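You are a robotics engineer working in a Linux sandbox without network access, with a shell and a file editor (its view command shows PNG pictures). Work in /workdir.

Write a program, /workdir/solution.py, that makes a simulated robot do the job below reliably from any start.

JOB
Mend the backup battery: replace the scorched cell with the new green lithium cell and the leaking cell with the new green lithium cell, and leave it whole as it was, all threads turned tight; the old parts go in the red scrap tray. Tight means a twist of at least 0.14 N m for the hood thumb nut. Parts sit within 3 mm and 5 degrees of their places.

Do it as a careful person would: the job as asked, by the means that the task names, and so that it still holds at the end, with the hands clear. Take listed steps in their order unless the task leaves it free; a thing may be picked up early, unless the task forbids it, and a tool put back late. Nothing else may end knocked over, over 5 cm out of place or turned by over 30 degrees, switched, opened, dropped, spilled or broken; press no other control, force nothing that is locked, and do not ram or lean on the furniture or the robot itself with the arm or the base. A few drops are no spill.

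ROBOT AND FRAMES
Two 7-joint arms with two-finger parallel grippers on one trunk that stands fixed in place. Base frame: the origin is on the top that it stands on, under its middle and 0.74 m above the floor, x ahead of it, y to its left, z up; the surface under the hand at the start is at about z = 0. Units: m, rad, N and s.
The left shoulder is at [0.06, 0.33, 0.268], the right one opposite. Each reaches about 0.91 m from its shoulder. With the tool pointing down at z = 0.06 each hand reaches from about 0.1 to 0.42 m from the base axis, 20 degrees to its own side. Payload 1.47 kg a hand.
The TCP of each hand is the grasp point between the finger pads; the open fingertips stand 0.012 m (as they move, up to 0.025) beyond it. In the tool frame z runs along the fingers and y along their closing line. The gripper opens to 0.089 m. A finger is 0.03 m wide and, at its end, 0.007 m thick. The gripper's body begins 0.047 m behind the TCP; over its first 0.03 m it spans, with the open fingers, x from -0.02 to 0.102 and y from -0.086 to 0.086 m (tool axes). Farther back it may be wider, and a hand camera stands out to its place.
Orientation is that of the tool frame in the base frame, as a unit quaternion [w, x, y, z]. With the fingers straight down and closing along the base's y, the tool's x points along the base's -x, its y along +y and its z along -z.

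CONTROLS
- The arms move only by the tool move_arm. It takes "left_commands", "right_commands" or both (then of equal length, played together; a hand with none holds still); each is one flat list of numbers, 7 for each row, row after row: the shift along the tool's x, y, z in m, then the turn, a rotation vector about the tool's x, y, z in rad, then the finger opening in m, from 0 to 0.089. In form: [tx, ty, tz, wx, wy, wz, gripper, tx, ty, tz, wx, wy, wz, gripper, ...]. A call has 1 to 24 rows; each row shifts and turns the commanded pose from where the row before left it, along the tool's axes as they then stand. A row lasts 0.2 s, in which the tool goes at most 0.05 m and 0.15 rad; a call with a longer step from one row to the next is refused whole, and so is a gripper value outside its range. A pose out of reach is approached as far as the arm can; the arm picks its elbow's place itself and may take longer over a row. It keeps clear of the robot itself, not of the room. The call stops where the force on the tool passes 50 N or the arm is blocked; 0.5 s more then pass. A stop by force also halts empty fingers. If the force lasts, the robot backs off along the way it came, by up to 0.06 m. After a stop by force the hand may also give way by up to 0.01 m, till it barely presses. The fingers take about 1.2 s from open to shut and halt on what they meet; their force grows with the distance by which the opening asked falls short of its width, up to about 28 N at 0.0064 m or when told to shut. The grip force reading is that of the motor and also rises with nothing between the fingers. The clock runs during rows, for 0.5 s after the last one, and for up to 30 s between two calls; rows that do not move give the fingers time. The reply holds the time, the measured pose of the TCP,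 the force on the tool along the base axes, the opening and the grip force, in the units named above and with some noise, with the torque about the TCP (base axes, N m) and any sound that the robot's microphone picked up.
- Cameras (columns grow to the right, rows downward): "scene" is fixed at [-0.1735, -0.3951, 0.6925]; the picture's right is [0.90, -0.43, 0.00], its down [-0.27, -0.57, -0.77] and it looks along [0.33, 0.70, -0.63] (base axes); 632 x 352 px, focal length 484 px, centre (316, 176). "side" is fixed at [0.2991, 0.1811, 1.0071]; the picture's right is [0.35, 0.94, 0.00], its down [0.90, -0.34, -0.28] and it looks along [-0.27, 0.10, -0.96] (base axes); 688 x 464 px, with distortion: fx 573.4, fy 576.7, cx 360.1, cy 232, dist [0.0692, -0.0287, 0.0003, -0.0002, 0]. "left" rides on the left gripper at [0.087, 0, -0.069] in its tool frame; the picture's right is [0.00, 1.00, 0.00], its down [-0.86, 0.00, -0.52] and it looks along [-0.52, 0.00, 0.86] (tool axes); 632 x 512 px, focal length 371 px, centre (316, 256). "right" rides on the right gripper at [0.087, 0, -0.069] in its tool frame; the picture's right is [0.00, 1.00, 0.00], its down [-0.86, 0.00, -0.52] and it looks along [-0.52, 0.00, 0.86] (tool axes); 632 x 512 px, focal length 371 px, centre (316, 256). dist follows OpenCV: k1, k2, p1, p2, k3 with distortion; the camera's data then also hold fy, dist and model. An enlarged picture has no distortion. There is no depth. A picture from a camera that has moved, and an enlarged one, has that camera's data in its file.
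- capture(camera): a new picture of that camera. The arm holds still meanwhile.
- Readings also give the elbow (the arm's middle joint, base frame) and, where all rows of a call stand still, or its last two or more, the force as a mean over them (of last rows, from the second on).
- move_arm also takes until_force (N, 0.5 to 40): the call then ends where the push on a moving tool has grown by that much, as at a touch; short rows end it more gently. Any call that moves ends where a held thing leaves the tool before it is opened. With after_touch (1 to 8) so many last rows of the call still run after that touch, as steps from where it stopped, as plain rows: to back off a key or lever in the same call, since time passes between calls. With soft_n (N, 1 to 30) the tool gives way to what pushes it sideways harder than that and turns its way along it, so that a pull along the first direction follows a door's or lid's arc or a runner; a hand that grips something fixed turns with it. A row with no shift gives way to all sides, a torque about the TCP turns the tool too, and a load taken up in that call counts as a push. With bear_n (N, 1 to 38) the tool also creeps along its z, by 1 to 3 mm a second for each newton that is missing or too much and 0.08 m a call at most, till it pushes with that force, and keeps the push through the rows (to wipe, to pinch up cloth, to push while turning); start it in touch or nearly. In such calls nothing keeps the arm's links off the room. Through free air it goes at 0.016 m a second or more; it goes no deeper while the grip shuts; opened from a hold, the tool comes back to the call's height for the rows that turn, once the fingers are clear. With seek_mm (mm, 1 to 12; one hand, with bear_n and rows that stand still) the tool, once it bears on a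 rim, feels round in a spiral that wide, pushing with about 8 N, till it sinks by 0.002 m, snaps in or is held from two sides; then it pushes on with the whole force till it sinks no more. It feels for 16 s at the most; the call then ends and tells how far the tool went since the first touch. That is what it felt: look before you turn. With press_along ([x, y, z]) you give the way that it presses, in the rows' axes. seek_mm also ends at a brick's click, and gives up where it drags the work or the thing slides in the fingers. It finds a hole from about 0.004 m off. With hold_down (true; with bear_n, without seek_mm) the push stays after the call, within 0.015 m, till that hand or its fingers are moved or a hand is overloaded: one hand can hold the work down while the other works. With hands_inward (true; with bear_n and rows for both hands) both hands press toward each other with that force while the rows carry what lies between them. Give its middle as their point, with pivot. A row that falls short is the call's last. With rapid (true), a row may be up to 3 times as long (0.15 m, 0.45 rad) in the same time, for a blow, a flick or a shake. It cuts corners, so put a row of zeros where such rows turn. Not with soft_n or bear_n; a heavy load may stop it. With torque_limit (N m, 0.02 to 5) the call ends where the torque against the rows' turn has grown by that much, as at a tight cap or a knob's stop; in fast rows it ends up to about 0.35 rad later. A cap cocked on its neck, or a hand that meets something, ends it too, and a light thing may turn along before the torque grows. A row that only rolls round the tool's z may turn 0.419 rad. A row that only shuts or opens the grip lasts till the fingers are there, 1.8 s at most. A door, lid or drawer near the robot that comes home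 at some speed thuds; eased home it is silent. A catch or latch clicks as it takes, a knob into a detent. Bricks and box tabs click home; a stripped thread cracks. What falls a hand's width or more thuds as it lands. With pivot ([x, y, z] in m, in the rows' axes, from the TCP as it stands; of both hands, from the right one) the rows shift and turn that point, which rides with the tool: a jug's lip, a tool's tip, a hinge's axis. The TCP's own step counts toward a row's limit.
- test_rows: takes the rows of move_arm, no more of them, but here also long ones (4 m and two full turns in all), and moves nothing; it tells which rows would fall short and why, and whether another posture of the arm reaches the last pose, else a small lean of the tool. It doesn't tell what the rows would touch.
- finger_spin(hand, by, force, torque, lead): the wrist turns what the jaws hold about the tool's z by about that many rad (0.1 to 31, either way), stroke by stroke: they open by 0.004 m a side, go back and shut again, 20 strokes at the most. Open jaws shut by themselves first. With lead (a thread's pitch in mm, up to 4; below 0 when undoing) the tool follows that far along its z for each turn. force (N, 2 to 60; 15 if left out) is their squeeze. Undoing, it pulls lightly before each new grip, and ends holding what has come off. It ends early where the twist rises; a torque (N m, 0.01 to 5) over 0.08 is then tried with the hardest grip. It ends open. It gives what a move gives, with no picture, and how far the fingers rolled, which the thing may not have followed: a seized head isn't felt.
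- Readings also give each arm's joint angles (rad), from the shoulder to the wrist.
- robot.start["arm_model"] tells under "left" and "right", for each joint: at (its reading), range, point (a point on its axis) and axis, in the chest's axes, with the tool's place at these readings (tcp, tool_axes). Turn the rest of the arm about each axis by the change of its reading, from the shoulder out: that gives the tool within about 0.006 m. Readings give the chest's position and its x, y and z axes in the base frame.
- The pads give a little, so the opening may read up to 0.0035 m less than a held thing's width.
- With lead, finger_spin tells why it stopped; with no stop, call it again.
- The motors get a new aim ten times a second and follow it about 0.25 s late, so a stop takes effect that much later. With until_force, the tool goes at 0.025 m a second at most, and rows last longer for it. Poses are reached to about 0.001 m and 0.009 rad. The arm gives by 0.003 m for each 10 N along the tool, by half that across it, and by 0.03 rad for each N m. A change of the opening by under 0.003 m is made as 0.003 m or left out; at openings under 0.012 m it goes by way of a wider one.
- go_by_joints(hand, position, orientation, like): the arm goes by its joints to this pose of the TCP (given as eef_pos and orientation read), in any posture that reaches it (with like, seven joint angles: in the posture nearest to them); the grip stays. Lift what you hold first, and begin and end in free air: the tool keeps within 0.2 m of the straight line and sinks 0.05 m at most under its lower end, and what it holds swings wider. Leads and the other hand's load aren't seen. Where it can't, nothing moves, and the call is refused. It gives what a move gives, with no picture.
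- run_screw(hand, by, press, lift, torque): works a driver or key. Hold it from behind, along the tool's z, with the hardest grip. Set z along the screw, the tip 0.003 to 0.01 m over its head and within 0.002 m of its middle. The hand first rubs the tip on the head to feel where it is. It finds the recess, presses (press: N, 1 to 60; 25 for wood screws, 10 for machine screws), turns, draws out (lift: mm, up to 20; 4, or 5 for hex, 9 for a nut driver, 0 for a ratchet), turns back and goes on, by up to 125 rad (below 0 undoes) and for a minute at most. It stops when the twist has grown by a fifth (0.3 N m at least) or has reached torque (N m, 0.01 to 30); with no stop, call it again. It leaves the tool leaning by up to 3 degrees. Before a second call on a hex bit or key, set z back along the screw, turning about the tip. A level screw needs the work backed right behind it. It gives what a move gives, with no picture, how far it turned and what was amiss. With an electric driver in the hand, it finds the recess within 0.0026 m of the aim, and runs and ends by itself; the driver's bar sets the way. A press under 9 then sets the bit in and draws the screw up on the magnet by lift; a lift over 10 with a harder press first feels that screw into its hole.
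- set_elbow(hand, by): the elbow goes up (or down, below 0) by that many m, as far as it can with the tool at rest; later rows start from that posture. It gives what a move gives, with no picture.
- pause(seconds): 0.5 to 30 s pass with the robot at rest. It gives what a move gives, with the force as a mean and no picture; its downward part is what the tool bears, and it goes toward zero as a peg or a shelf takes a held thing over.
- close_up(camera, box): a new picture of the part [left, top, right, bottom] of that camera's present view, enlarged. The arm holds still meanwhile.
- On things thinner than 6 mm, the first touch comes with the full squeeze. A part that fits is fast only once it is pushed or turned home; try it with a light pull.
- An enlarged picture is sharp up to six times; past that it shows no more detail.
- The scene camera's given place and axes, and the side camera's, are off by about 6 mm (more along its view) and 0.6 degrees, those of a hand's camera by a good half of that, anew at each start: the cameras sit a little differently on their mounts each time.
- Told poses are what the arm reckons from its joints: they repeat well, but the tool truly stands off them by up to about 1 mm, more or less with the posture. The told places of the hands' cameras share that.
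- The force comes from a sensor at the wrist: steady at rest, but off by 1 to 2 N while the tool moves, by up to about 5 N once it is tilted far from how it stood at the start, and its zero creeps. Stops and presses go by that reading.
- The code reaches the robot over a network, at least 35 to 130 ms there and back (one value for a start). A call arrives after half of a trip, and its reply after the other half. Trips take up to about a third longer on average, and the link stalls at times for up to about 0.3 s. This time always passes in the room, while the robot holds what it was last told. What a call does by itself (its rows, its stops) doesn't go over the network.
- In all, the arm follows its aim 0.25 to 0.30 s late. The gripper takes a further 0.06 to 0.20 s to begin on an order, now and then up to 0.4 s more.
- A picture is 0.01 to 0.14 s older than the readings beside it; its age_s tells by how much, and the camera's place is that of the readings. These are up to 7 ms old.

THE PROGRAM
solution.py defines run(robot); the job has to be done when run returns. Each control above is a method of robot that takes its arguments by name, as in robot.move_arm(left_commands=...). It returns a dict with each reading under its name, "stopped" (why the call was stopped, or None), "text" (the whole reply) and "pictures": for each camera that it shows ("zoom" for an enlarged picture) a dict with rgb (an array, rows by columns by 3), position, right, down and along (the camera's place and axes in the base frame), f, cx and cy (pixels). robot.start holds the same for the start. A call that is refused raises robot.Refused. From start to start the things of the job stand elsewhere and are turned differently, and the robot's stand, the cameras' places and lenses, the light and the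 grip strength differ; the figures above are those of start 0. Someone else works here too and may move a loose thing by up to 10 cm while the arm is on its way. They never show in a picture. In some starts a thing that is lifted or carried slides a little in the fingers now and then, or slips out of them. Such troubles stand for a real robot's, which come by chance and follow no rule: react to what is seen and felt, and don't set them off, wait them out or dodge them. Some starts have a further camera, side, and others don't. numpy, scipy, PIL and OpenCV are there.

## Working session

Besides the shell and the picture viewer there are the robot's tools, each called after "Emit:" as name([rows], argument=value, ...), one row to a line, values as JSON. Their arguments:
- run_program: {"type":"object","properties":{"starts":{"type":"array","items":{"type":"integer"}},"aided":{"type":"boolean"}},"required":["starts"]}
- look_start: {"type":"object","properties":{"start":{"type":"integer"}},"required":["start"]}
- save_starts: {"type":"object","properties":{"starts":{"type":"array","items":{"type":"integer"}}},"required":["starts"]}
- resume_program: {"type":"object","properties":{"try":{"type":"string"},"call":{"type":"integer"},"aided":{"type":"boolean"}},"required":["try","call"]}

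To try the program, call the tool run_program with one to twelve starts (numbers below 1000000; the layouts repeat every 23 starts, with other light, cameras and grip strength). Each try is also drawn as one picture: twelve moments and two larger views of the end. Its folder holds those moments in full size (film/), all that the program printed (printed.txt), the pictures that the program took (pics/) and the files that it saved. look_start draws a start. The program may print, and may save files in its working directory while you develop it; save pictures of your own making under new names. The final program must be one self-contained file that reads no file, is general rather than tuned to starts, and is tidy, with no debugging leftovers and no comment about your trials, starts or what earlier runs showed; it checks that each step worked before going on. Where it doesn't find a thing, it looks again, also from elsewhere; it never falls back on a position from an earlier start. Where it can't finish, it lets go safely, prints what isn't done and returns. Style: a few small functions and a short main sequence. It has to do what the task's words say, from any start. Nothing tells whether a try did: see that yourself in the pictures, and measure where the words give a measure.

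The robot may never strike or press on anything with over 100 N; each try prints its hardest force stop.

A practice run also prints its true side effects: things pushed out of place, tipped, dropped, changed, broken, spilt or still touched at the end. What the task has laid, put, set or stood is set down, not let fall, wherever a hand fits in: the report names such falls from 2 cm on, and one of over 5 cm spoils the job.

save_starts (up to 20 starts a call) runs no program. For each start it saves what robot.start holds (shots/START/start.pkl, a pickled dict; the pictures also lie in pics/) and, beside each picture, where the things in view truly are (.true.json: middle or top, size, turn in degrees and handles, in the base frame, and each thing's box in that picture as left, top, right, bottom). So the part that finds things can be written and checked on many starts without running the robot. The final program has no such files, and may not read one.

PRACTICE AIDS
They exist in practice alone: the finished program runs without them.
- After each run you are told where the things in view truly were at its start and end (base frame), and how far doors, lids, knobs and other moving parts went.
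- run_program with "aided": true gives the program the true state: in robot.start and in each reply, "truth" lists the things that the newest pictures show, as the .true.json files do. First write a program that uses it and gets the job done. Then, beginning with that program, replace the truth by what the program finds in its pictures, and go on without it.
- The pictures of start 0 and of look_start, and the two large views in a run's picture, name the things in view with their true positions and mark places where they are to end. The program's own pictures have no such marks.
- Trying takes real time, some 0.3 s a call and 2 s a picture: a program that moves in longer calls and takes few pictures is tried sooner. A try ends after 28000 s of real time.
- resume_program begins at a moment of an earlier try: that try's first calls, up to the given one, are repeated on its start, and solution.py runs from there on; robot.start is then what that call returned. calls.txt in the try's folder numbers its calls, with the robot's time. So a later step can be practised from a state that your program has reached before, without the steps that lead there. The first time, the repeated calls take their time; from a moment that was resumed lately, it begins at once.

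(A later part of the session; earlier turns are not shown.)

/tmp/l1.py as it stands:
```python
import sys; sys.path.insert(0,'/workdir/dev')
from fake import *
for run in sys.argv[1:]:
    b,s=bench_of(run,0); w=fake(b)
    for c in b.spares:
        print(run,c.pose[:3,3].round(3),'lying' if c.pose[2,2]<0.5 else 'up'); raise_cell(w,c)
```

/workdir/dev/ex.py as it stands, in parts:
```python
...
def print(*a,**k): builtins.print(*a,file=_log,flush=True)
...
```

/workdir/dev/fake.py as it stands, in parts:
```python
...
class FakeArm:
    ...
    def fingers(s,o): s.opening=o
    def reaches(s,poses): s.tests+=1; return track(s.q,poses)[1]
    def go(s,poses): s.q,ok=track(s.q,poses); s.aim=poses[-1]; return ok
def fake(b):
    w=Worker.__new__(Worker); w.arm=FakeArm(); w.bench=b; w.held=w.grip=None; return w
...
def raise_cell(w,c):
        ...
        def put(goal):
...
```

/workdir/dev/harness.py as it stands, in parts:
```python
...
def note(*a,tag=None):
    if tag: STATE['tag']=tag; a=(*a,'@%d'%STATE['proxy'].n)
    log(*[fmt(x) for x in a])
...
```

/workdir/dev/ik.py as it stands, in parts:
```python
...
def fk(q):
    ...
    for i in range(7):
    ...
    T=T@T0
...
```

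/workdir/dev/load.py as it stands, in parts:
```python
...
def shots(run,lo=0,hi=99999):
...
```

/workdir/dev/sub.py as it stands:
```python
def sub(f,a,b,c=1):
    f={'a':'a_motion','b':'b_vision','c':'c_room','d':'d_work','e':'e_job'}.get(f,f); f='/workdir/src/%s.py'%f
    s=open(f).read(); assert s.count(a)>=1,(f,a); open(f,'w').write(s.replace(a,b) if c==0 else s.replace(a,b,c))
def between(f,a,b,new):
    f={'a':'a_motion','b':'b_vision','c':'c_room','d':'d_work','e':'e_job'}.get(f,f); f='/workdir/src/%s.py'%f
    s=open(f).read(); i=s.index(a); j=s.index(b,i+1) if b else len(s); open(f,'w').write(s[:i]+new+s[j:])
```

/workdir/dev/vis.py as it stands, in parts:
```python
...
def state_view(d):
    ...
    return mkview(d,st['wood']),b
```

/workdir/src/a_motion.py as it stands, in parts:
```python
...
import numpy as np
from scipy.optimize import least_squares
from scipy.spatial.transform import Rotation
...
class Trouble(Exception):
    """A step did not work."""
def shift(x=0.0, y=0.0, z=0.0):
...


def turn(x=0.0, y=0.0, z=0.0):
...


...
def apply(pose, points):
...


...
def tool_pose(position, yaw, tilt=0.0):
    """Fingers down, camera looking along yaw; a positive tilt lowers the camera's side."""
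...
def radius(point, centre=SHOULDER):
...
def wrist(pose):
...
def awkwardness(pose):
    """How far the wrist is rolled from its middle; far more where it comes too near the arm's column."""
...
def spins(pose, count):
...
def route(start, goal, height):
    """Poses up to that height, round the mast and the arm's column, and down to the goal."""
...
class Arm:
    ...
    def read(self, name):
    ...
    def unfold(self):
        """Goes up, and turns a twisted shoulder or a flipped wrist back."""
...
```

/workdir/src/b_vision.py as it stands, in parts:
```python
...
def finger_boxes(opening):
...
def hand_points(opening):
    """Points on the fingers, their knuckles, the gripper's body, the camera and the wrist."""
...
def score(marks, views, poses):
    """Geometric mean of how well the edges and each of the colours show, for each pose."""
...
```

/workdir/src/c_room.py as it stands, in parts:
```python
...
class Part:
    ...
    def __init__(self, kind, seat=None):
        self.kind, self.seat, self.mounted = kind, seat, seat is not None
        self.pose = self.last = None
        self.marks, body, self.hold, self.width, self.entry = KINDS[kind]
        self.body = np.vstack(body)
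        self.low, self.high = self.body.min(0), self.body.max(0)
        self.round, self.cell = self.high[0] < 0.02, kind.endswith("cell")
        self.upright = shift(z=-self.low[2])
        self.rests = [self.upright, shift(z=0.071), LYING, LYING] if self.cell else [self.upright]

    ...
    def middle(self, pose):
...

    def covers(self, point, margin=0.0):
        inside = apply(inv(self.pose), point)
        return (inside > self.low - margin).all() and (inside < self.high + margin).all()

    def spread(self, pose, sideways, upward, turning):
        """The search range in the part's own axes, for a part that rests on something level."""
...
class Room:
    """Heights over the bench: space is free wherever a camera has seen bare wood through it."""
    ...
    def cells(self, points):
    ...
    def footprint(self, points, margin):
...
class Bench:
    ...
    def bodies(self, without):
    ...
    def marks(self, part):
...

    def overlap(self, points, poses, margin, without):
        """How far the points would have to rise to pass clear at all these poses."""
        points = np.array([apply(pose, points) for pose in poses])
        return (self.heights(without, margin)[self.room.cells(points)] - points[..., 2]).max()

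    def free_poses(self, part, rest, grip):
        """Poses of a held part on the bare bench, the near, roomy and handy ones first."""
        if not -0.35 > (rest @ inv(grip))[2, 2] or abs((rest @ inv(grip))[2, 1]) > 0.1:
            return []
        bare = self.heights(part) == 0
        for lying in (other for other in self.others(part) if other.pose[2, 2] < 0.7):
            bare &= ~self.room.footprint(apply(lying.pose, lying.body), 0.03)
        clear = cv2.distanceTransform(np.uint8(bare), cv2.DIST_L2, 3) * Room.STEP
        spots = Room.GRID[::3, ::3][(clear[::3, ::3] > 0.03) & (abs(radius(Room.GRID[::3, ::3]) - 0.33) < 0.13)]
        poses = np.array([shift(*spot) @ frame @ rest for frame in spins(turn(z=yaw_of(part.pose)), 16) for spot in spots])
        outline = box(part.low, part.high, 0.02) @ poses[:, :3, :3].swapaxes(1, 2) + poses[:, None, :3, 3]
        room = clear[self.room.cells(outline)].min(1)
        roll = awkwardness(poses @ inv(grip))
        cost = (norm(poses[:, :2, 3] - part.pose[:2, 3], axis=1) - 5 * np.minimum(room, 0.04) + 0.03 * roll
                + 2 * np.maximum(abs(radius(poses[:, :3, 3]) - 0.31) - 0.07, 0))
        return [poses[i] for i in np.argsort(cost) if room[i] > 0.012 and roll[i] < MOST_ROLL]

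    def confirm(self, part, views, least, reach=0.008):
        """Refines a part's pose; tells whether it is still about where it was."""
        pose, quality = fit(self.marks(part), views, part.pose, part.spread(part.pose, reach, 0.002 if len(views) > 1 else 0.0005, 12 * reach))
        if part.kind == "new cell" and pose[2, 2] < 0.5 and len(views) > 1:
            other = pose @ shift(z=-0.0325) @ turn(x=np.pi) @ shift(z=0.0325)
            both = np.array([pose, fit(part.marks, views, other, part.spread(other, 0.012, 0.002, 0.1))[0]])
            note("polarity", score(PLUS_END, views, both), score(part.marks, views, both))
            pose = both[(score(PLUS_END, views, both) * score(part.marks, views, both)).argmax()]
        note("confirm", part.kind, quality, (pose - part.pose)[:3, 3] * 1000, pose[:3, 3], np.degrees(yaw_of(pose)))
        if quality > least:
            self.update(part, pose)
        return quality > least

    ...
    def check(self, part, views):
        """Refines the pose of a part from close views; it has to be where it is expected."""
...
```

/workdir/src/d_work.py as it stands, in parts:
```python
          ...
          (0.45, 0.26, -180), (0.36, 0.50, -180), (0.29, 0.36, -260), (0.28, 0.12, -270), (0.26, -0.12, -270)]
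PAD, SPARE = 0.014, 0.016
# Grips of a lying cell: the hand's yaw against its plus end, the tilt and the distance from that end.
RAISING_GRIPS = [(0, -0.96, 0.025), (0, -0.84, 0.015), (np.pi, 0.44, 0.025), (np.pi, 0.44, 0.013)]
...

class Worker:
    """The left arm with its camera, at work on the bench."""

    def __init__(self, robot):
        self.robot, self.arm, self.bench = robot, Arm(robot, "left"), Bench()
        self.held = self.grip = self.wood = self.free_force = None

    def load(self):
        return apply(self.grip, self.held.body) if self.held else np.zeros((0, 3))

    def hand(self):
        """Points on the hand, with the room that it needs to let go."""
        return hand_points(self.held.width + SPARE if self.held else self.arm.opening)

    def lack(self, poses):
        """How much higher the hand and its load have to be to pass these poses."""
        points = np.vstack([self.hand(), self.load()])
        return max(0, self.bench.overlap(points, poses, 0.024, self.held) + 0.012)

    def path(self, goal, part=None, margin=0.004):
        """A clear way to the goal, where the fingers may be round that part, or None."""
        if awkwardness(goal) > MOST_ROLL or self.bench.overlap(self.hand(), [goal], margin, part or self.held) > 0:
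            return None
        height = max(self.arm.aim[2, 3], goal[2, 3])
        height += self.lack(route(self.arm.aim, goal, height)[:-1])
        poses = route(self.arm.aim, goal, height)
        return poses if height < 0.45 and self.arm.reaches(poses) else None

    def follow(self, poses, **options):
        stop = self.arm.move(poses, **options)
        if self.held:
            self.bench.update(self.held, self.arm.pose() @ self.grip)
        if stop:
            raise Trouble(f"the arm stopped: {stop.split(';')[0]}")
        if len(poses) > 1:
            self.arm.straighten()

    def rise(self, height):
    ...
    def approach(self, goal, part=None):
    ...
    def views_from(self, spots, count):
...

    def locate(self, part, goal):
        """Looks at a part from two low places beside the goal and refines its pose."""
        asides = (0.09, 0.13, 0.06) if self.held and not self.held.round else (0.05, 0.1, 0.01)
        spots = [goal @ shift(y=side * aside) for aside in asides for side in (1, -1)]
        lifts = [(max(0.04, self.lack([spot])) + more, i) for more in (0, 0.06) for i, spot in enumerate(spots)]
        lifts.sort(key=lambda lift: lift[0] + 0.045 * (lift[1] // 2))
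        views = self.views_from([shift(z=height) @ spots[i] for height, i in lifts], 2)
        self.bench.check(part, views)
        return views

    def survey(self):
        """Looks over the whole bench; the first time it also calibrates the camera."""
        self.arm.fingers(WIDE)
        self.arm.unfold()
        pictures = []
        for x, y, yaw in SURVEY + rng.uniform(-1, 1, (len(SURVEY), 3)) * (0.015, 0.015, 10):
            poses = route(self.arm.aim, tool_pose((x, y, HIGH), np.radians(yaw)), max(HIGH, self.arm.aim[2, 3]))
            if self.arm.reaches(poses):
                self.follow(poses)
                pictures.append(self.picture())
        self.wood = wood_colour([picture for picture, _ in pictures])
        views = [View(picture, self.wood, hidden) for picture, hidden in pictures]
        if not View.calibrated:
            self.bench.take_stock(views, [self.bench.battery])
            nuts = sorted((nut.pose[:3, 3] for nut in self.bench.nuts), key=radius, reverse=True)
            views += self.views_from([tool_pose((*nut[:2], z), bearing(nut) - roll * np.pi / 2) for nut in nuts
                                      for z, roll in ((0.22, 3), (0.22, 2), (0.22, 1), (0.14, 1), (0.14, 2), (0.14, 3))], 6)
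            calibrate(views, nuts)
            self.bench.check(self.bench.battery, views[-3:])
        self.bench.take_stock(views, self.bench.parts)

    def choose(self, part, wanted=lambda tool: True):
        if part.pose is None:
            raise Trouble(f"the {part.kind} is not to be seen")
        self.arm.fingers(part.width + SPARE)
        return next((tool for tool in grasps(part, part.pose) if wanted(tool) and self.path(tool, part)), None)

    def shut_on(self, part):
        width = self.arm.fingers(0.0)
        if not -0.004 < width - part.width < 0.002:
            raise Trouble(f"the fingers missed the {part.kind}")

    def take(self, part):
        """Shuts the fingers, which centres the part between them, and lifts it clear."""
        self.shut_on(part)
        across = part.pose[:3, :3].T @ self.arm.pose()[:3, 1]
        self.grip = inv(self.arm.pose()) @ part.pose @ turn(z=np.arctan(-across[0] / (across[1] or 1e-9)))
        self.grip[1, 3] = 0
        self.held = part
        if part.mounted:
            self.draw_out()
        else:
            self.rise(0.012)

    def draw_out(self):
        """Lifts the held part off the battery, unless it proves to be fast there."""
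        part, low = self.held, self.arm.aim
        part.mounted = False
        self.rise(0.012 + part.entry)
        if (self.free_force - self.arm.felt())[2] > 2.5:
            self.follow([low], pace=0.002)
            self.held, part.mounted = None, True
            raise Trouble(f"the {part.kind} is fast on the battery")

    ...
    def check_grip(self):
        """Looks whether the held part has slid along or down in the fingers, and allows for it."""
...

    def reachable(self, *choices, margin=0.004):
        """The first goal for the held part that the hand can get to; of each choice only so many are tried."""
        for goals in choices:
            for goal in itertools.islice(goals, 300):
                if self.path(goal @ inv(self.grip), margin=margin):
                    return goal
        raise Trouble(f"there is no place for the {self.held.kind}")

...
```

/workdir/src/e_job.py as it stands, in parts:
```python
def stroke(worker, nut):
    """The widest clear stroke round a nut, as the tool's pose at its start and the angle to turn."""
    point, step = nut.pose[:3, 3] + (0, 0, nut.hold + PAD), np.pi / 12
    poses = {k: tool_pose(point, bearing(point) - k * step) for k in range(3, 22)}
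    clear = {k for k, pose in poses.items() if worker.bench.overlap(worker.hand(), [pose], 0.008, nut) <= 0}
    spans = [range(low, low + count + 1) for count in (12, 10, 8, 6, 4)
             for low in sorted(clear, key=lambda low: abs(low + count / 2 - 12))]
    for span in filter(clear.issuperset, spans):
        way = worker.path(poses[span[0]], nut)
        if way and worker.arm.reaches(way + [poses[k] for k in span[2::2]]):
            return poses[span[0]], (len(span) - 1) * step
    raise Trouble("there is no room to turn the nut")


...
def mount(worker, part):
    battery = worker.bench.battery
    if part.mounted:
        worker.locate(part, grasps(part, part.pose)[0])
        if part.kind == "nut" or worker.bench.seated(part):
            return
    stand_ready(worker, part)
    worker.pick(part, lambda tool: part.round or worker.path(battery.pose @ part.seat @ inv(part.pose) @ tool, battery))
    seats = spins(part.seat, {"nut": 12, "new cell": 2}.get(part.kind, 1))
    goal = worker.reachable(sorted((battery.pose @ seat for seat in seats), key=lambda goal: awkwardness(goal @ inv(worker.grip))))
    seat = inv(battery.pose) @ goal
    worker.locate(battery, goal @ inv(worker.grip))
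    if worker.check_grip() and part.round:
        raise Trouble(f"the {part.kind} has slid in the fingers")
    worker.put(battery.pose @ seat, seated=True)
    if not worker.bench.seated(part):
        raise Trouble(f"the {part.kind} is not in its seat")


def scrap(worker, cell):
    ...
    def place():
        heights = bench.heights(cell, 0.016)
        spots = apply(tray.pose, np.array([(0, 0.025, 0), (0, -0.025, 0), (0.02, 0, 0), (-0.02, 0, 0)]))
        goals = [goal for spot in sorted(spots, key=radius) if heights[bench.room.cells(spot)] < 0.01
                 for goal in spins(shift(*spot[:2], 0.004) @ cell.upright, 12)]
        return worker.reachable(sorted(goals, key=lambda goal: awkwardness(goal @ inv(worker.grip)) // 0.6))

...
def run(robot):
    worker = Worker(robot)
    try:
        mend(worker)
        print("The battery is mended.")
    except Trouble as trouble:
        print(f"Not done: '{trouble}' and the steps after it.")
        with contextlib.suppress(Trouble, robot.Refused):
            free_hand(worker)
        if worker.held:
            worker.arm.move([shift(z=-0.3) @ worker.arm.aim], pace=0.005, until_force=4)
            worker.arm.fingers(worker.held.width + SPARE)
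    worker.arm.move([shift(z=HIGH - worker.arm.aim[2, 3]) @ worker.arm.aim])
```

View /tmp/m.png

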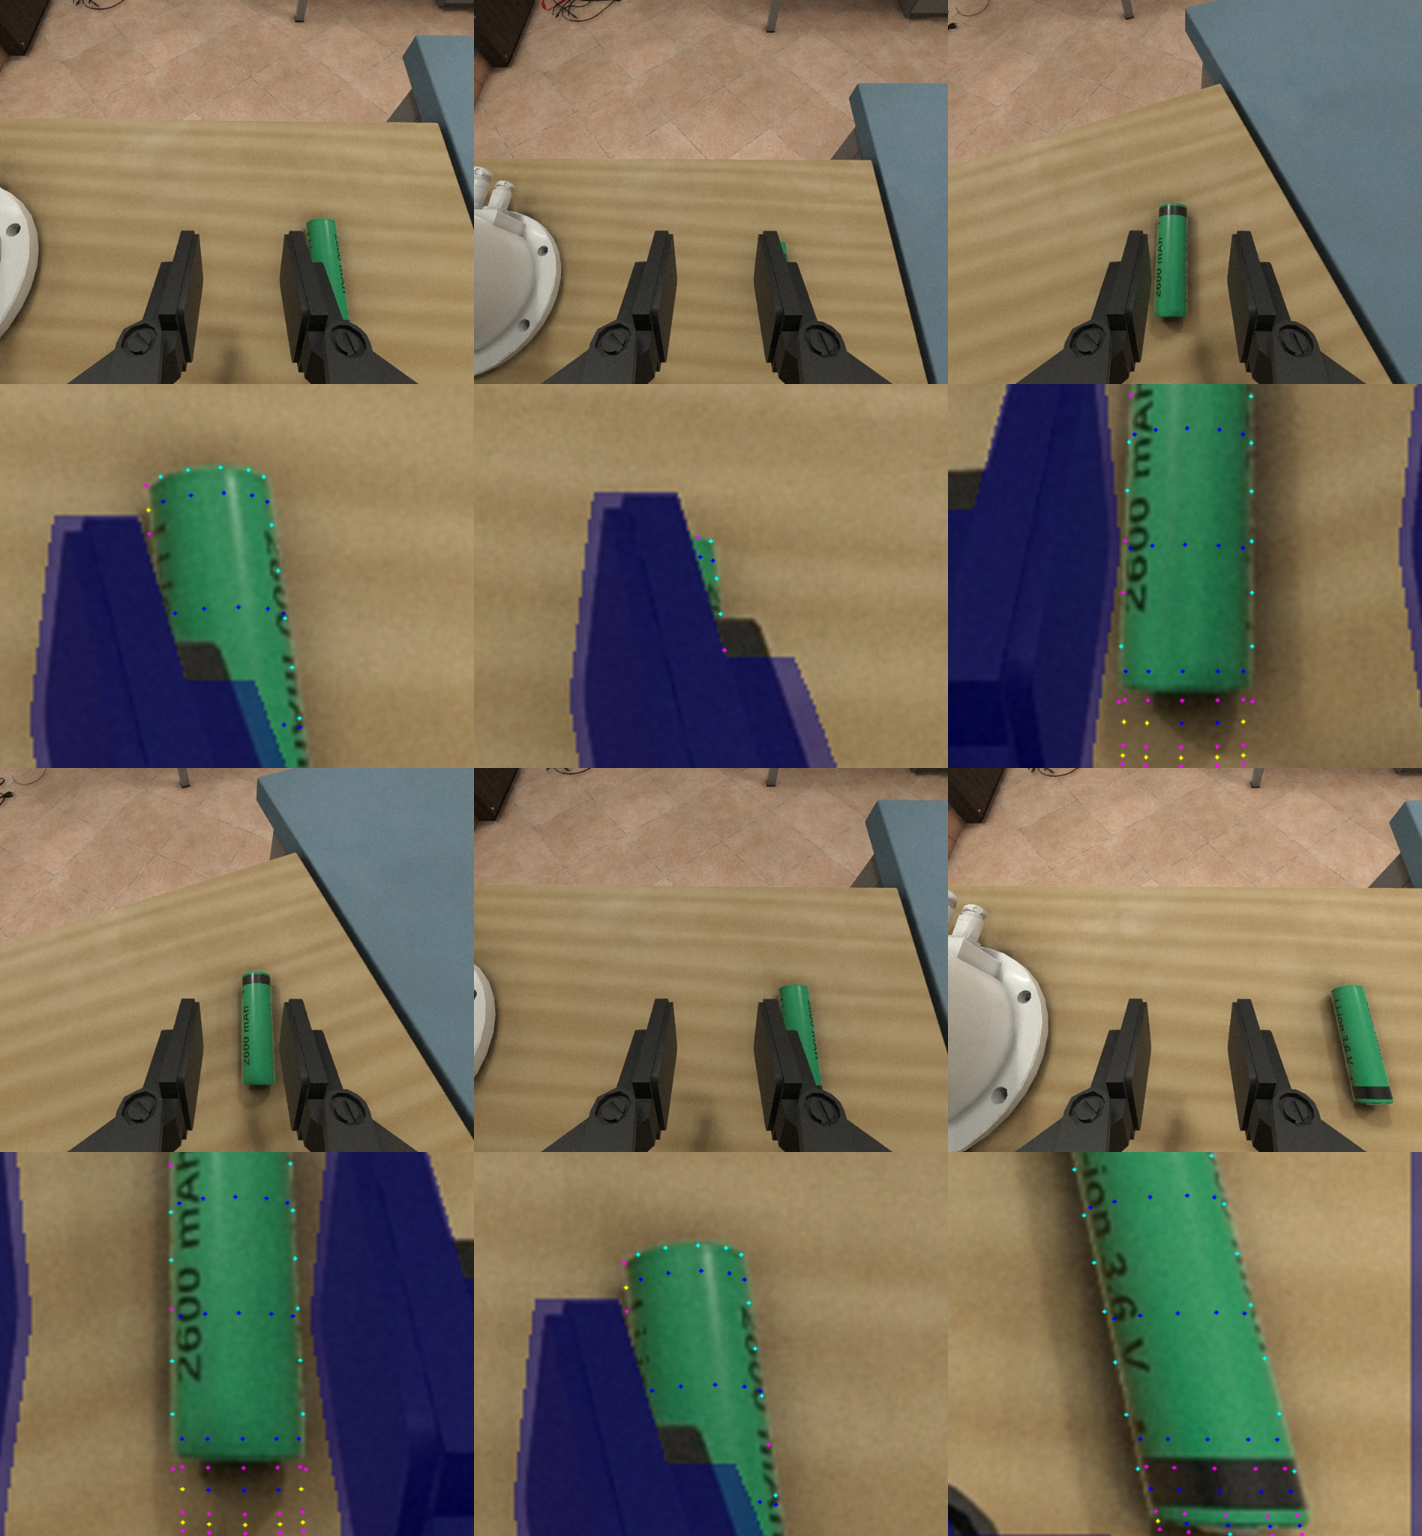

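```bash
cd /workdir; cat > /tmp/p5.py <<'E'
from sub import *
sub('a','from scipy.optimize import','from scipy.ndimage import maximum_filter1d\nfrom scipy.optimize import')
# --- room
between('c','    def overlap(self','    def free_poses','''    def overlap(self, points, poses, margin, without):
        """How far the points would have to rise to be clear, at each of these poses."""
        heights = self.heights(without, margin)
        return np.array([(heights[self.room.cells(there)] - there[:, 2]).max() for there in (apply(pose, points) for pose in poses)])

''')
sub('c','''            both = np.array([pose, fit(part.marks, views, other, part.spread(other, 0.012, 0.002, 0.1))[0]])
            note("polarity", score(PLUS_END, views, both), score(part.marks, views, both))
            pose = both[(score(PLUS_END, views, both) * score(part.marks, views, both)).argmax()]
''','''            other = fit(part.marks, views, other, part.spread(other, 0.012, 0.002, 0.1))[0]
            here, there = score(PLUS_END, views, np.array([pose, other]))
            note("polarity", here, there)
            pose = other if there > max(here, 0.3) else pose
''')
sub('c','''        self.marks, body, self.hold, self.width, self.entry = KINDS[kind]
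''','''        self.marks, body, self.hold, self.width, self.entry = KINDS[kind]
''')
sub('c','''    def covers(self''','''    def span(self, grip):
        """The width between the fingers in this grip; a lying cell may be held by its ends."""
        return self.high[2] - self.low[2] if abs(grip[1, 2]) > 0.7 else self.width

    def covers(self''')
# --- work
between('d','# Grips of a lying cell','class Worker','''# Grips of a lying cell: the hand's yaw against its plus end, the tilt, the distance from that end and an offset.
RAISING_GRIPS = [(0, -0.96, 0.025, 0), (np.pi, 0.44, 0.025, 0), (0, -0.84, 0.015, 0), (np.pi, 0.44, 0.013, 0)]
SIDE_GRIPS = list(itertools.product((0, np.pi), (0, 0.13, -0.13, 0.28, -0.28, 0.44, -0.5), np.arange(0.002, 0.065, 0.0075), [0]))
END_GRIPS = list(itertools.product((np.pi / 2, -np.pi / 2), (0, 0.14, -0.14, 0.28, -0.28), [0.0325], (0, 0.01, -0.01)))


def off_the_bench(part, pose, tool):
    tips = np.vstack(finger_boxes(part.span(inv(tool) @ pose)))
    return shift(z=max(0, 0.002 - apply(tool, tips)[:, 2].min())) @ tool


def lying_grasp(cell, pose, yaw, tilt, along, offset):
    tool = tool_pose(apply(pose, np.array([0, 0, -along])), np.arctan2(pose[1, 2], pose[0, 2]) + yaw, tilt)
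    return off_the_bench(cell, pose, tool @ shift(offset, 0, -PAD))


def grasps(part, pose):
    """Tool poses that hold the part at that pose, the plainest first."""
    def strain(tool):
        off_middle, too_near = radius(tool[:3, 3], part.middle(pose)[:2]), max(0, 0.22 - radius(wrist(tool)))
        return tool[2, 2] + 5 * (off_middle + too_near) + 0.03 * awkwardness(tool)

    if part.cell and pose[2, 2] < 0.7:
        raising, sides, ends = ([lying_grasp(part, pose, *grip) for grip in grips] for grips in (RAISING_GRIPS, SIDE_GRIPS, END_GRIPS))
        return raising + sorted(sides, key=strain) + sorted(ends, key=strain)
    frames = spins(pose, 12 if part.round and not (part.cell and part.mounted) else 2)
    edge = 0.006 if part.round else 0.02 * (part.kind == "battery")
    return [off_the_bench(part, pose, tool)
            for tilt, along in ((0, 0), (0, edge), (0, -edge), (0.26, 0), (0.52, 0), (0.52, edge), (-0.52, -edge))
            for tool in sorted((frame @ tool_pose((0, 0, part.hold), 0, tilt) @ shift(along, 0, -PAD) for frame in frames), key=awkwardness)]


''')
between('d','    def hand(self','    def follow','''    def hand(self):
        """Points on the hand, with the room that it needs to let go."""
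        return hand_points(self.held.span(self.grip) + SPARE if self.held else self.arm.opening)

    def lack(self, poses):
        """How much higher the hand and its load have to be to pass at each of these poses."""
        return np.maximum(0, self.bench.overlap(np.vstack([self.hand(), self.load()]), poses, 0.024, self.held) + 0.012)

    def has_room(self, poses, part, margin=0.004):
        """Whether the hand fits at each of these poses, where the fingers may be round that part."""
        return (awkwardness(poses) < MOST_ROLL) & (self.bench.overlap(self.hand(), poses, margin, part) <= 0)

    def path(self, goal, part=None):
        """A low and clear way to the goal, or None."""
        if not self.has_room(goal[None], part or self.held)[0]:
            return None
        level = route(self.arm.aim, goal, max(self.arm.aim[2, 3], goal[2, 3]))[:-1]
        poses = [shift(z=lift) @ pose for lift, pose in zip(maximum_filter1d(self.lack(level), 3), level)] + [goal]
        return poses if max(pose[2, 3] for pose in poses) < 0.45 and self.arm.reaches(poses) else None

''')
between('d','    def locate(self','    def survey','''    def hidden(self, part, spot):
        """The share of a part that the fingers and their load would hide from the camera there."""
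        rays = [points - EYE for points in (apply(inv(spot) @ part.pose, self.bench.marks(part)[:, :3]),
                                            np.vstack([*finger_boxes(self.arm.read("gripper_width")), self.load()]))]
        sights, blocked = (ray / norm(ray, axis=1, keepdims=True) for ray in rays)
        return np.mean((sights @ blocked.T).max(1) > np.cos(0.035))

    def locate(self, part, goal):
        """Looks at a part from two low places beside the goal and refines its pose."""
        asides = (0.09, 0.13, 0.06) if self.held and not self.held.round else (0.05, 0.1, 0.01)
        level = [goal @ shift(y=side * aside) for aside in asides for side in (1, -1)]
        spots = [(shift(z=lift + more) @ spot, lift + more + 0.045 * (i // 2)) for more in (0, 0.06)
                 for i, (spot, lift) in enumerate(zip(level, np.maximum(0.04, self.lack(level))))]
        spots.sort(key=lambda spot: spot[1] + 0.25 * self.hidden(part, spot[0]))
        views = self.views_from([spot for spot, _ in spots], 2)
        self.bench.check(part, views)
        return views

''')
sub('d','PAD, SPARE = 0.014, 0.016','PAD, SPARE, EYE = 0.014, 0.016, np.array([0.087, 0, -0.069])')
between('d','    def choose(self','    def draw_out','''    def choose(self, part, wanted=lambda tool: True):
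        """The first grasp of a part that is in reach, with the fingers set for it; or None."""
        if part.pose is None:
            raise Trouble(f"the {part.kind} is not to be seen")
        for tool in grasps(part, part.pose):
            self.arm.opening = part.span(inv(tool) @ part.pose) + SPARE
            if wanted(tool) and self.path(tool, part):
                self.arm.fingers(self.arm.opening)
                return tool
        return None

    def shut_on(self, part):
        if not -0.004 < self.arm.fingers(0.0) - part.span(inv(self.arm.aim) @ part.pose) < 0.002:
            raise Trouble(f"the fingers missed the {part.kind}")

    def take(self, part):
        """Shuts the fingers, which centres the part between them, and lifts it clear."""
        self.shut_on(part)
        self.held, self.grip = part, inv(self.arm.pose()) @ part.pose
        if part.span(self.grip) == part.width:
            self.grip = self.grip @ turn(z=np.arctan(-self.grip[1, 0] / (self.grip[1, 1] or 1e-9)))
        self.grip[1, 3] -= part.middle(self.grip)[1]
        if part.mounted:
            self.draw_out()
        else:
            self.rise(0.012)

''')
sub('d','self.arm.fingers(part.width + SPARE)\n        self.rise(0.04)','self.arm.fingers(part.span(self.grip) + SPARE)\n        self.rise(0.04)')
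between('d','    def reachable(self',None,'''    def options(self, goals, grips, margin):
        """Goals for the held part that are in reach with each of these grips; of the later ones few are tried."""
        goals = np.reshape(goals, (-1, 4, 4))
        for grip in grips:
            goals = goals[self.has_room(goals @ inv(grip), self.held, margin)]
        picks = {int(len(goals) ** power) - 1 for power in np.linspace(0, 1, 40)}
        return (goal for i, goal in enumerate(goals) if i in picks and all(self.path(goal @ inv(grip)) for grip in grips))

    def reachable(self, *choices, margin=0.004):
        """The first goal in reach, if need be from higher up. A choice holds goals, and grips that are to follow."""
        for _ in range(2):
            for goals, *later in choices:
                for goal in self.options(goals, [self.grip, *later], margin):
                    return goal
            self.arm.unfold()
        raise Trouble(f"there is no place for the {self.held.kind}")

    def park(self, wanted=lambda goal: True):
        """Sets the held part down on a free spot: upright, or else a cell so that it can be stood up next."""
        part = self.held
        self.check_grip()
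        upright = list(filter(wanted, self.bench.free_poses(part, part.upright, self.grip)))
        lying = [(self.bench.free_poses(part, rest, self.grip), inv(lying_grasp(part, rest, *grip)) @ rest)
                 for grip in RAISING_GRIPS[:2] for rest in spins(LYING, 2) if part.cell]
        goal = self.reachable([upright], *lying, margin=0.012)
        self.approach(goal @ inv(self.grip))
        self.check_grip()
        self.put(goal)
''')
sub('e','worker.bench.overlap(worker.hand(), [pose], 0.008, nut) <= 0','worker.bench.overlap(worker.hand(), [pose], 0.008, nut)[0] <= 0')
sub('e','worker.reachable(sorted((battery.pose @ seat for seat in seats), key=lambda goal: awkwardness(goal @ inv(worker.grip))))','worker.reachable([sorted((battery.pose @ seat for seat in seats), key=lambda goal: awkwardness(goal @ inv(worker.grip)))])')
sub('e','worker.reachable(sorted(goals, key=lambda goal: awkwardness(goal @ inv(worker.grip)) // 0.6))','worker.reachable([sorted(goals, key=lambda goal: awkwardness(goal @ inv(worker.grip)) // 0.6)])')
sub('e','worker.arm.fingers(worker.held.width + SPARE)','worker.arm.fingers(worker.held.span(worker.grip) + SPARE)')
E
PYTHONPATH=dev python3 /tmp/p5.py; cd dev; python3 - <<'E'
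s=open('fake.py').read()
s=s.replace("    def reaches(s","    def unfold(s): print('     unfold'); s.q=np.array([-0.56,-0.8,0,2.3,0,1.6,-0.56]); s.aim=fk(s.q)[0]\n    def read(s,n): return s.opening\n    def reaches(s")
open('fake.py','w').write(s)
E
python3 /tmp/l1.py 024_start5 026_start6 027_start7 028_start15 028_start16 028_start17 028_start18
```

```text
024_start5 [0.22  0.272 0.065] up
024_start5 [0.302 0.3   0.008] lying
     grasp p(0.255 0.306 0.027) r0.20 tilt -0 w0.20 [-0.3 -0.6  0.8  3.2  0.8  0.6 -0.5]
     put   p(0.262 0.186 0.028) r0.25 tilt -0 w0.25 lying [ 0.  -0.3  0.8  3.   0.6  0.4 -1.4]
      1.6s 6
     grasp p(0.258 0.153 0.029) r0.27 tilt -55 w0.45 [-0.6 -1.8  1.7  2.3  0.9  1.7  1.7]
     put   p(0.258 0.117 0.051) r0.29 tilt 35 w0.42 up [-0.7 -0.6  1.8  2.5  0.2  1.  -0.9]
      1.8s 10
026_start6 [0.227 0.385 0.065] up
026_start6 [0.089 0.526 0.009] lying
     grasp p(0.115 0.516 0.030) r0.19 tilt 16 w0.22 [-1.5 -0.4  0.   3.1  0.5  0.6  0.8]
     put   p(0.072 0.568 0.031) r0.24 tilt 16 w0.26 lying [-1.3 -0.3 -0.1  3.  -0.6  0.5 -0.9]
      2.7s 6
     grasp p(0.087 0.568 0.029) r0.24 tilt -55 w0.36 [-2.6 -0.9  1.9  2.7  0.2  0.9  2.1]
     put   p(0.124 0.568 0.051) r0.25 tilt 35 w0.33 up [-1.4 -0.1  0.5  2.8 -0.6  0.9 -0.5]
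      2.4s 10
027_start7 [0.139 0.492 0.064] up
027_start7 [0.285 0.448 0.008] lying
     grasp p(0.263 0.422 0.024) r0.22 tilt 8 w0.22 [-1.2 -0.5  1.   3.   1.1  0.6  1. ]
     put   p(0.256 0.501 0.025) r0.26 tilt 8 w0.30 lying [-1.5 -0.2  0.8  2.9  0.3  0.6  0. ]
      3.2s 6
     grasp p(0.272 0.501 0.031) r0.27 tilt 25 w0.34 [-1.4 -0.   0.9  2.7 -0.5  0.7 -0.6]
     put   p(0.054 0.589 0.046) r0.26 tilt -65 w0.34 up [-2.4 -1.4  2.   2.7  0.6  0.9  1.7]
      1.0s 10
028_start15 [0.118 0.245 0.008] lying
     grasp p(0.148 0.251 0.031) r0.12 tilt 25 w0.22 [-0.5 -0.9  1.2  3.1  1.   1.4 -0.2]
     put   p(0.138 0.053 0.032) r0.29 tilt 25 w0.39 lying [-0.5 -0.9  1.7  2.5  1.   1.4 -0.3]
      1.8s 5
     grasp p(0.129 0.060 0.031) r0.28 tilt 25 w0.20 [ 0.5 -0.4  1.4  3.1  0.3 -0.1 -2.2]
     put   p(0.176 0.046 0.046) r0.31 tilt -65 w0.51 up [-0.3 -2.   1.6  2.   0.9  1.9  1.6]
      0.8s 9
028_start15 [0.258 0.423 0.009] lying
     grasp p(0.250 0.394 0.029) r0.20 tilt 7 w0.22 [-1.3 -0.9  1.3  3.   1.2  1.   0.1]
     put   p(0.272 0.458 0.030) r0.25 tilt 7 w0.23 lying [-1.1 -0.4  0.9  3.   0.5  0.4 -2.2]
      1.6s 15
     grasp p(0.274 0.441 0.029) r0.24 tilt -55 w0.28 [-0.8 -1.8  2.1  2.8  1.2  1.2  1.3]
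     put   p(0.294 0.407 0.051) r0.25 tilt 35 w0.33 up [-1.2 -0.5  1.4  2.8  0.   0.8 -1. ]
      1.2s 19
028_start16 [0.17  0.361 0.071] up
     grasp p(0.174 0.362 0.073) r0.12 tilt 15 w0.19 [-0.8 -1.1  0.7  3.2  0.6  1.3 -0.3]
     put   p(0.300 0.352 0.068) r0.24 tilt 15 w0.32 up [-1.  -0.5  1.   2.8  0.5  1.  -0.4]
      1.3s 8
028_start16 [0.271 0.448 0.008] lying
     grasp p(0.244 0.435 0.029) r0.21 tilt 7 w0.25 [-1.2 -0.4  0.9  3.   0.6  0.6 -0.4]
     put   p(0.225 0.530 0.031) r0.26 tilt 7 w0.25 lying [-1.2 -0.3  0.5  3.   0.   0.3 -1.9]
      1.6s 14
     grasp p(0.232 0.515 0.029) r0.25 tilt -55 w0.28 [-1.4 -1.4  2.1  2.8  1.   0.8  1.4]
     put   p(0.251 0.495 0.051) r0.25 tilt 35 w0.32 up [-1.4 -0.2  1.1  2.8 -0.4  0.8 -0.7]
      1.5s 18
028_start17 [0.163 0.213 0.009] lying
     no grasp
028_start17 [0.249 0.258 0.009] lying
     grasp p(0.235 0.308 0.029) r0.18 tilt -7 w0.19 [-0.6 -1.6  1.6  3.1  1.4  1.6  1.3]
     put   p(0.259 0.452 0.030) r0.23 tilt -7 w0.24 lying [-1.6 -1.4  1.5  2.9  1.4  1.3  0.9]
      2.7s 6
     grasp p(0.280 0.425 0.031) r0.24 tilt 25 w0.30 [-1.4 -0.7  1.6  2.9  0.6  0.7 -1.4]
     put   p(0.297 0.021 0.046) r0.39 tilt -65 w0.56 up [-0.7 -2.   1.6  1.8  0.9  1.7  1.5]
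      0.8s 10
028_start18 [0.237 0.473 0.066] up
028_start18 [0.08  0.465 0.009] lying
     grasp p(0.111 0.462 0.031) r0.14 tilt -29 w0.23 [-1.5 -0.8  1.3  3.1  0.6  0.9  2. ]
     put   p(0.283 0.580 0.032) r0.33 tilt -29 w0.44 lying [-2.5 -0.7  1.9  2.4  0.4  0.9  2. ]
      2.2s 6
     grasp p(0.265 0.582 0.029) r0.32 tilt -55 w0.28 [ 0.2 -0.9 -1.9  2.9  0.5  0.2 -2.2]
     put   p(0.261 0.565 0.051) r0.31 tilt 35 w0.33 up [-0.9 -0.   0.3  2.7 -0.9  0.8 -0.7]
      2.7s 10
```

```bash
cd /workdir; cat > /tmp/p6.py <<'E'
from sub import *
between('d','    def park(self',None,'''    def park(self, wanted=lambda goal: True):
        """Sets the held part down on a free spot: upright, or else a cell so that it can be stood up next."""
        part = self.held
        self.check_grip()
        choices = [[list(filter(wanted, self.bench.free_poses(part, part.upright, self.grip)))]]
        for grip, rest in itertools.product(RAISING_GRIPS[:2] * part.cell, spins(LYING, 2)):
            raising = inv(rest) @ lying_grasp(part, rest, *grip)
            goals = self.bench.free_poses(part, rest, self.grip)
            choices.append([[goal for goal in goals if radius(wrist(goal @ raising)) > 0.26], inv(raising)])
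        goal = self.reachable(*choices, margin=0.012)
        self.approach(goal @ inv(self.grip))
        self.check_grip()
        self.put(goal)
''')
E
PYTHONPATH=dev python3 /tmp/p6.py; cd dev; python3 /tmp/l1.py 028_start15 028_start17 | cut -c1-120; cat > /tmp/d3.py <<'E'
import sys; sys.path.insert(0,'/workdir/dev')
from fake import *
S=shots('029_start16',762,799); d=S[-1]; vs=[state_view(x)[0] for x in S]; v,b=state_view(shots('029_start16',800,841)[0]); print(len(S))
b.room=Room(vs); b.room.heights[b.room.footprint(b.bodies(None),0.012)]=0
w=fake(b); c=b.spares[1]; print(c.pose[:3,3]); raise_cell(w,c)
E
python3 /tmp/d3.py
```

```text
028_start15 [0.118 0.245 0.008] lying
     grasp p(0.148 0.251 0.031) r0.12 tilt 25 w0.22 [-0.5 -0.9  1.2  3.1  1.   1.4 -0.2]
     put   p(0.320 0.290 0.032) r0.26 tilt 25 w0.25 lying [-1.3 -0.7  1.3  2.9  1.4  1.1  0.6]
      2.0s 5
     grasp p(0.322 0.279 0.031) r0.27 tilt 25 w0.34 [-1.  -0.5  1.6  2.8  0.2  0.7 -1.1]
     put   p(0.340 0.242 0.046) r0.29 tilt -65 w0.29 up [-0.3  0.2 -0.1  2.7  1.3  1.2 -3. ]
      1.2s 9
028_start15 [0.258 0.423 0.009] lying
     grasp p(0.250 0.394 0.029) r0.20 tilt 7 w0.22 [-1.2 -0.7  1.1  3.   1.   0.8  0.2]
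     put   p(0.272 0.458 0.030) r0.25 tilt 7 w0.23 lying [-1.  -0.3  0.7  3.1  0.3  0.3 -2. ]
      1.8s 15
     grasp p(0.274 0.441 0.029) r0.24 tilt -55 w0.28 [-0.9 -1.6  2.1  2.8  1.2  1.1  1.3]
     put   p(0.294 0.407 0.051) r0.25 tilt 35 w0.33 up [-1.1 -0.3  1.3  2.8 -0.3  0.8 -0.8]
      2.0s 19
028_start17 [0.163 0.213 0.009] lying
     no grasp
028_start17 [0.249 0.258 0.009] lying
     grasp p(0.235 0.308 0.029) r0.18 tilt -7 w0.19 [-0.6 -1.6  1.6  3.1  1.4  1.6  1.3]
     put   p(0.259 0.452 0.030) r0.23 tilt -7 w0.24 lying [-1.6 -1.4  1.5  2.9  1.4  1.3  0.9]
      2.0s 6
     grasp p(0.280 0.425 0.031) r0.24 tilt 25 w0.30 [-1.4 -0.7  1.6  2.9  0.6  0.7 -1.4]
     put   p(0.297 0.021 0.046) r0.39 tilt -65 w0.56 up [-0.7 -2.   1.6  1.8  0.9  1.7  1.5]
      1.0s 10
10
[0.34440696 0.49412157 0.00820032]
     grasp p(0.332 0.462 0.024) r0.30 tilt 8 w0.27 [-1.8 -0.6  1.5  2.8  1.3  0.6  1.7]
     put   p(0.247 0.512 0.025) r0.26 tilt 8 w0.30 lying [-1.1 -0.1  0.4  2.9  0.   0.5 -0.4]
      1.4s 5
     grasp p(0.243 0.490 0.029) r0.24 tilt -55 w0.28 [-1.5 -1.   2.   2.9  0.5  0.6  1.8]
     put   p(0.262 0.470 0.051) r0.25 tilt 35 w0.32 up [-0.8 -0.1  0.6  2.8 -0.6  0.9 -0.5]
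      1.9s 9
```

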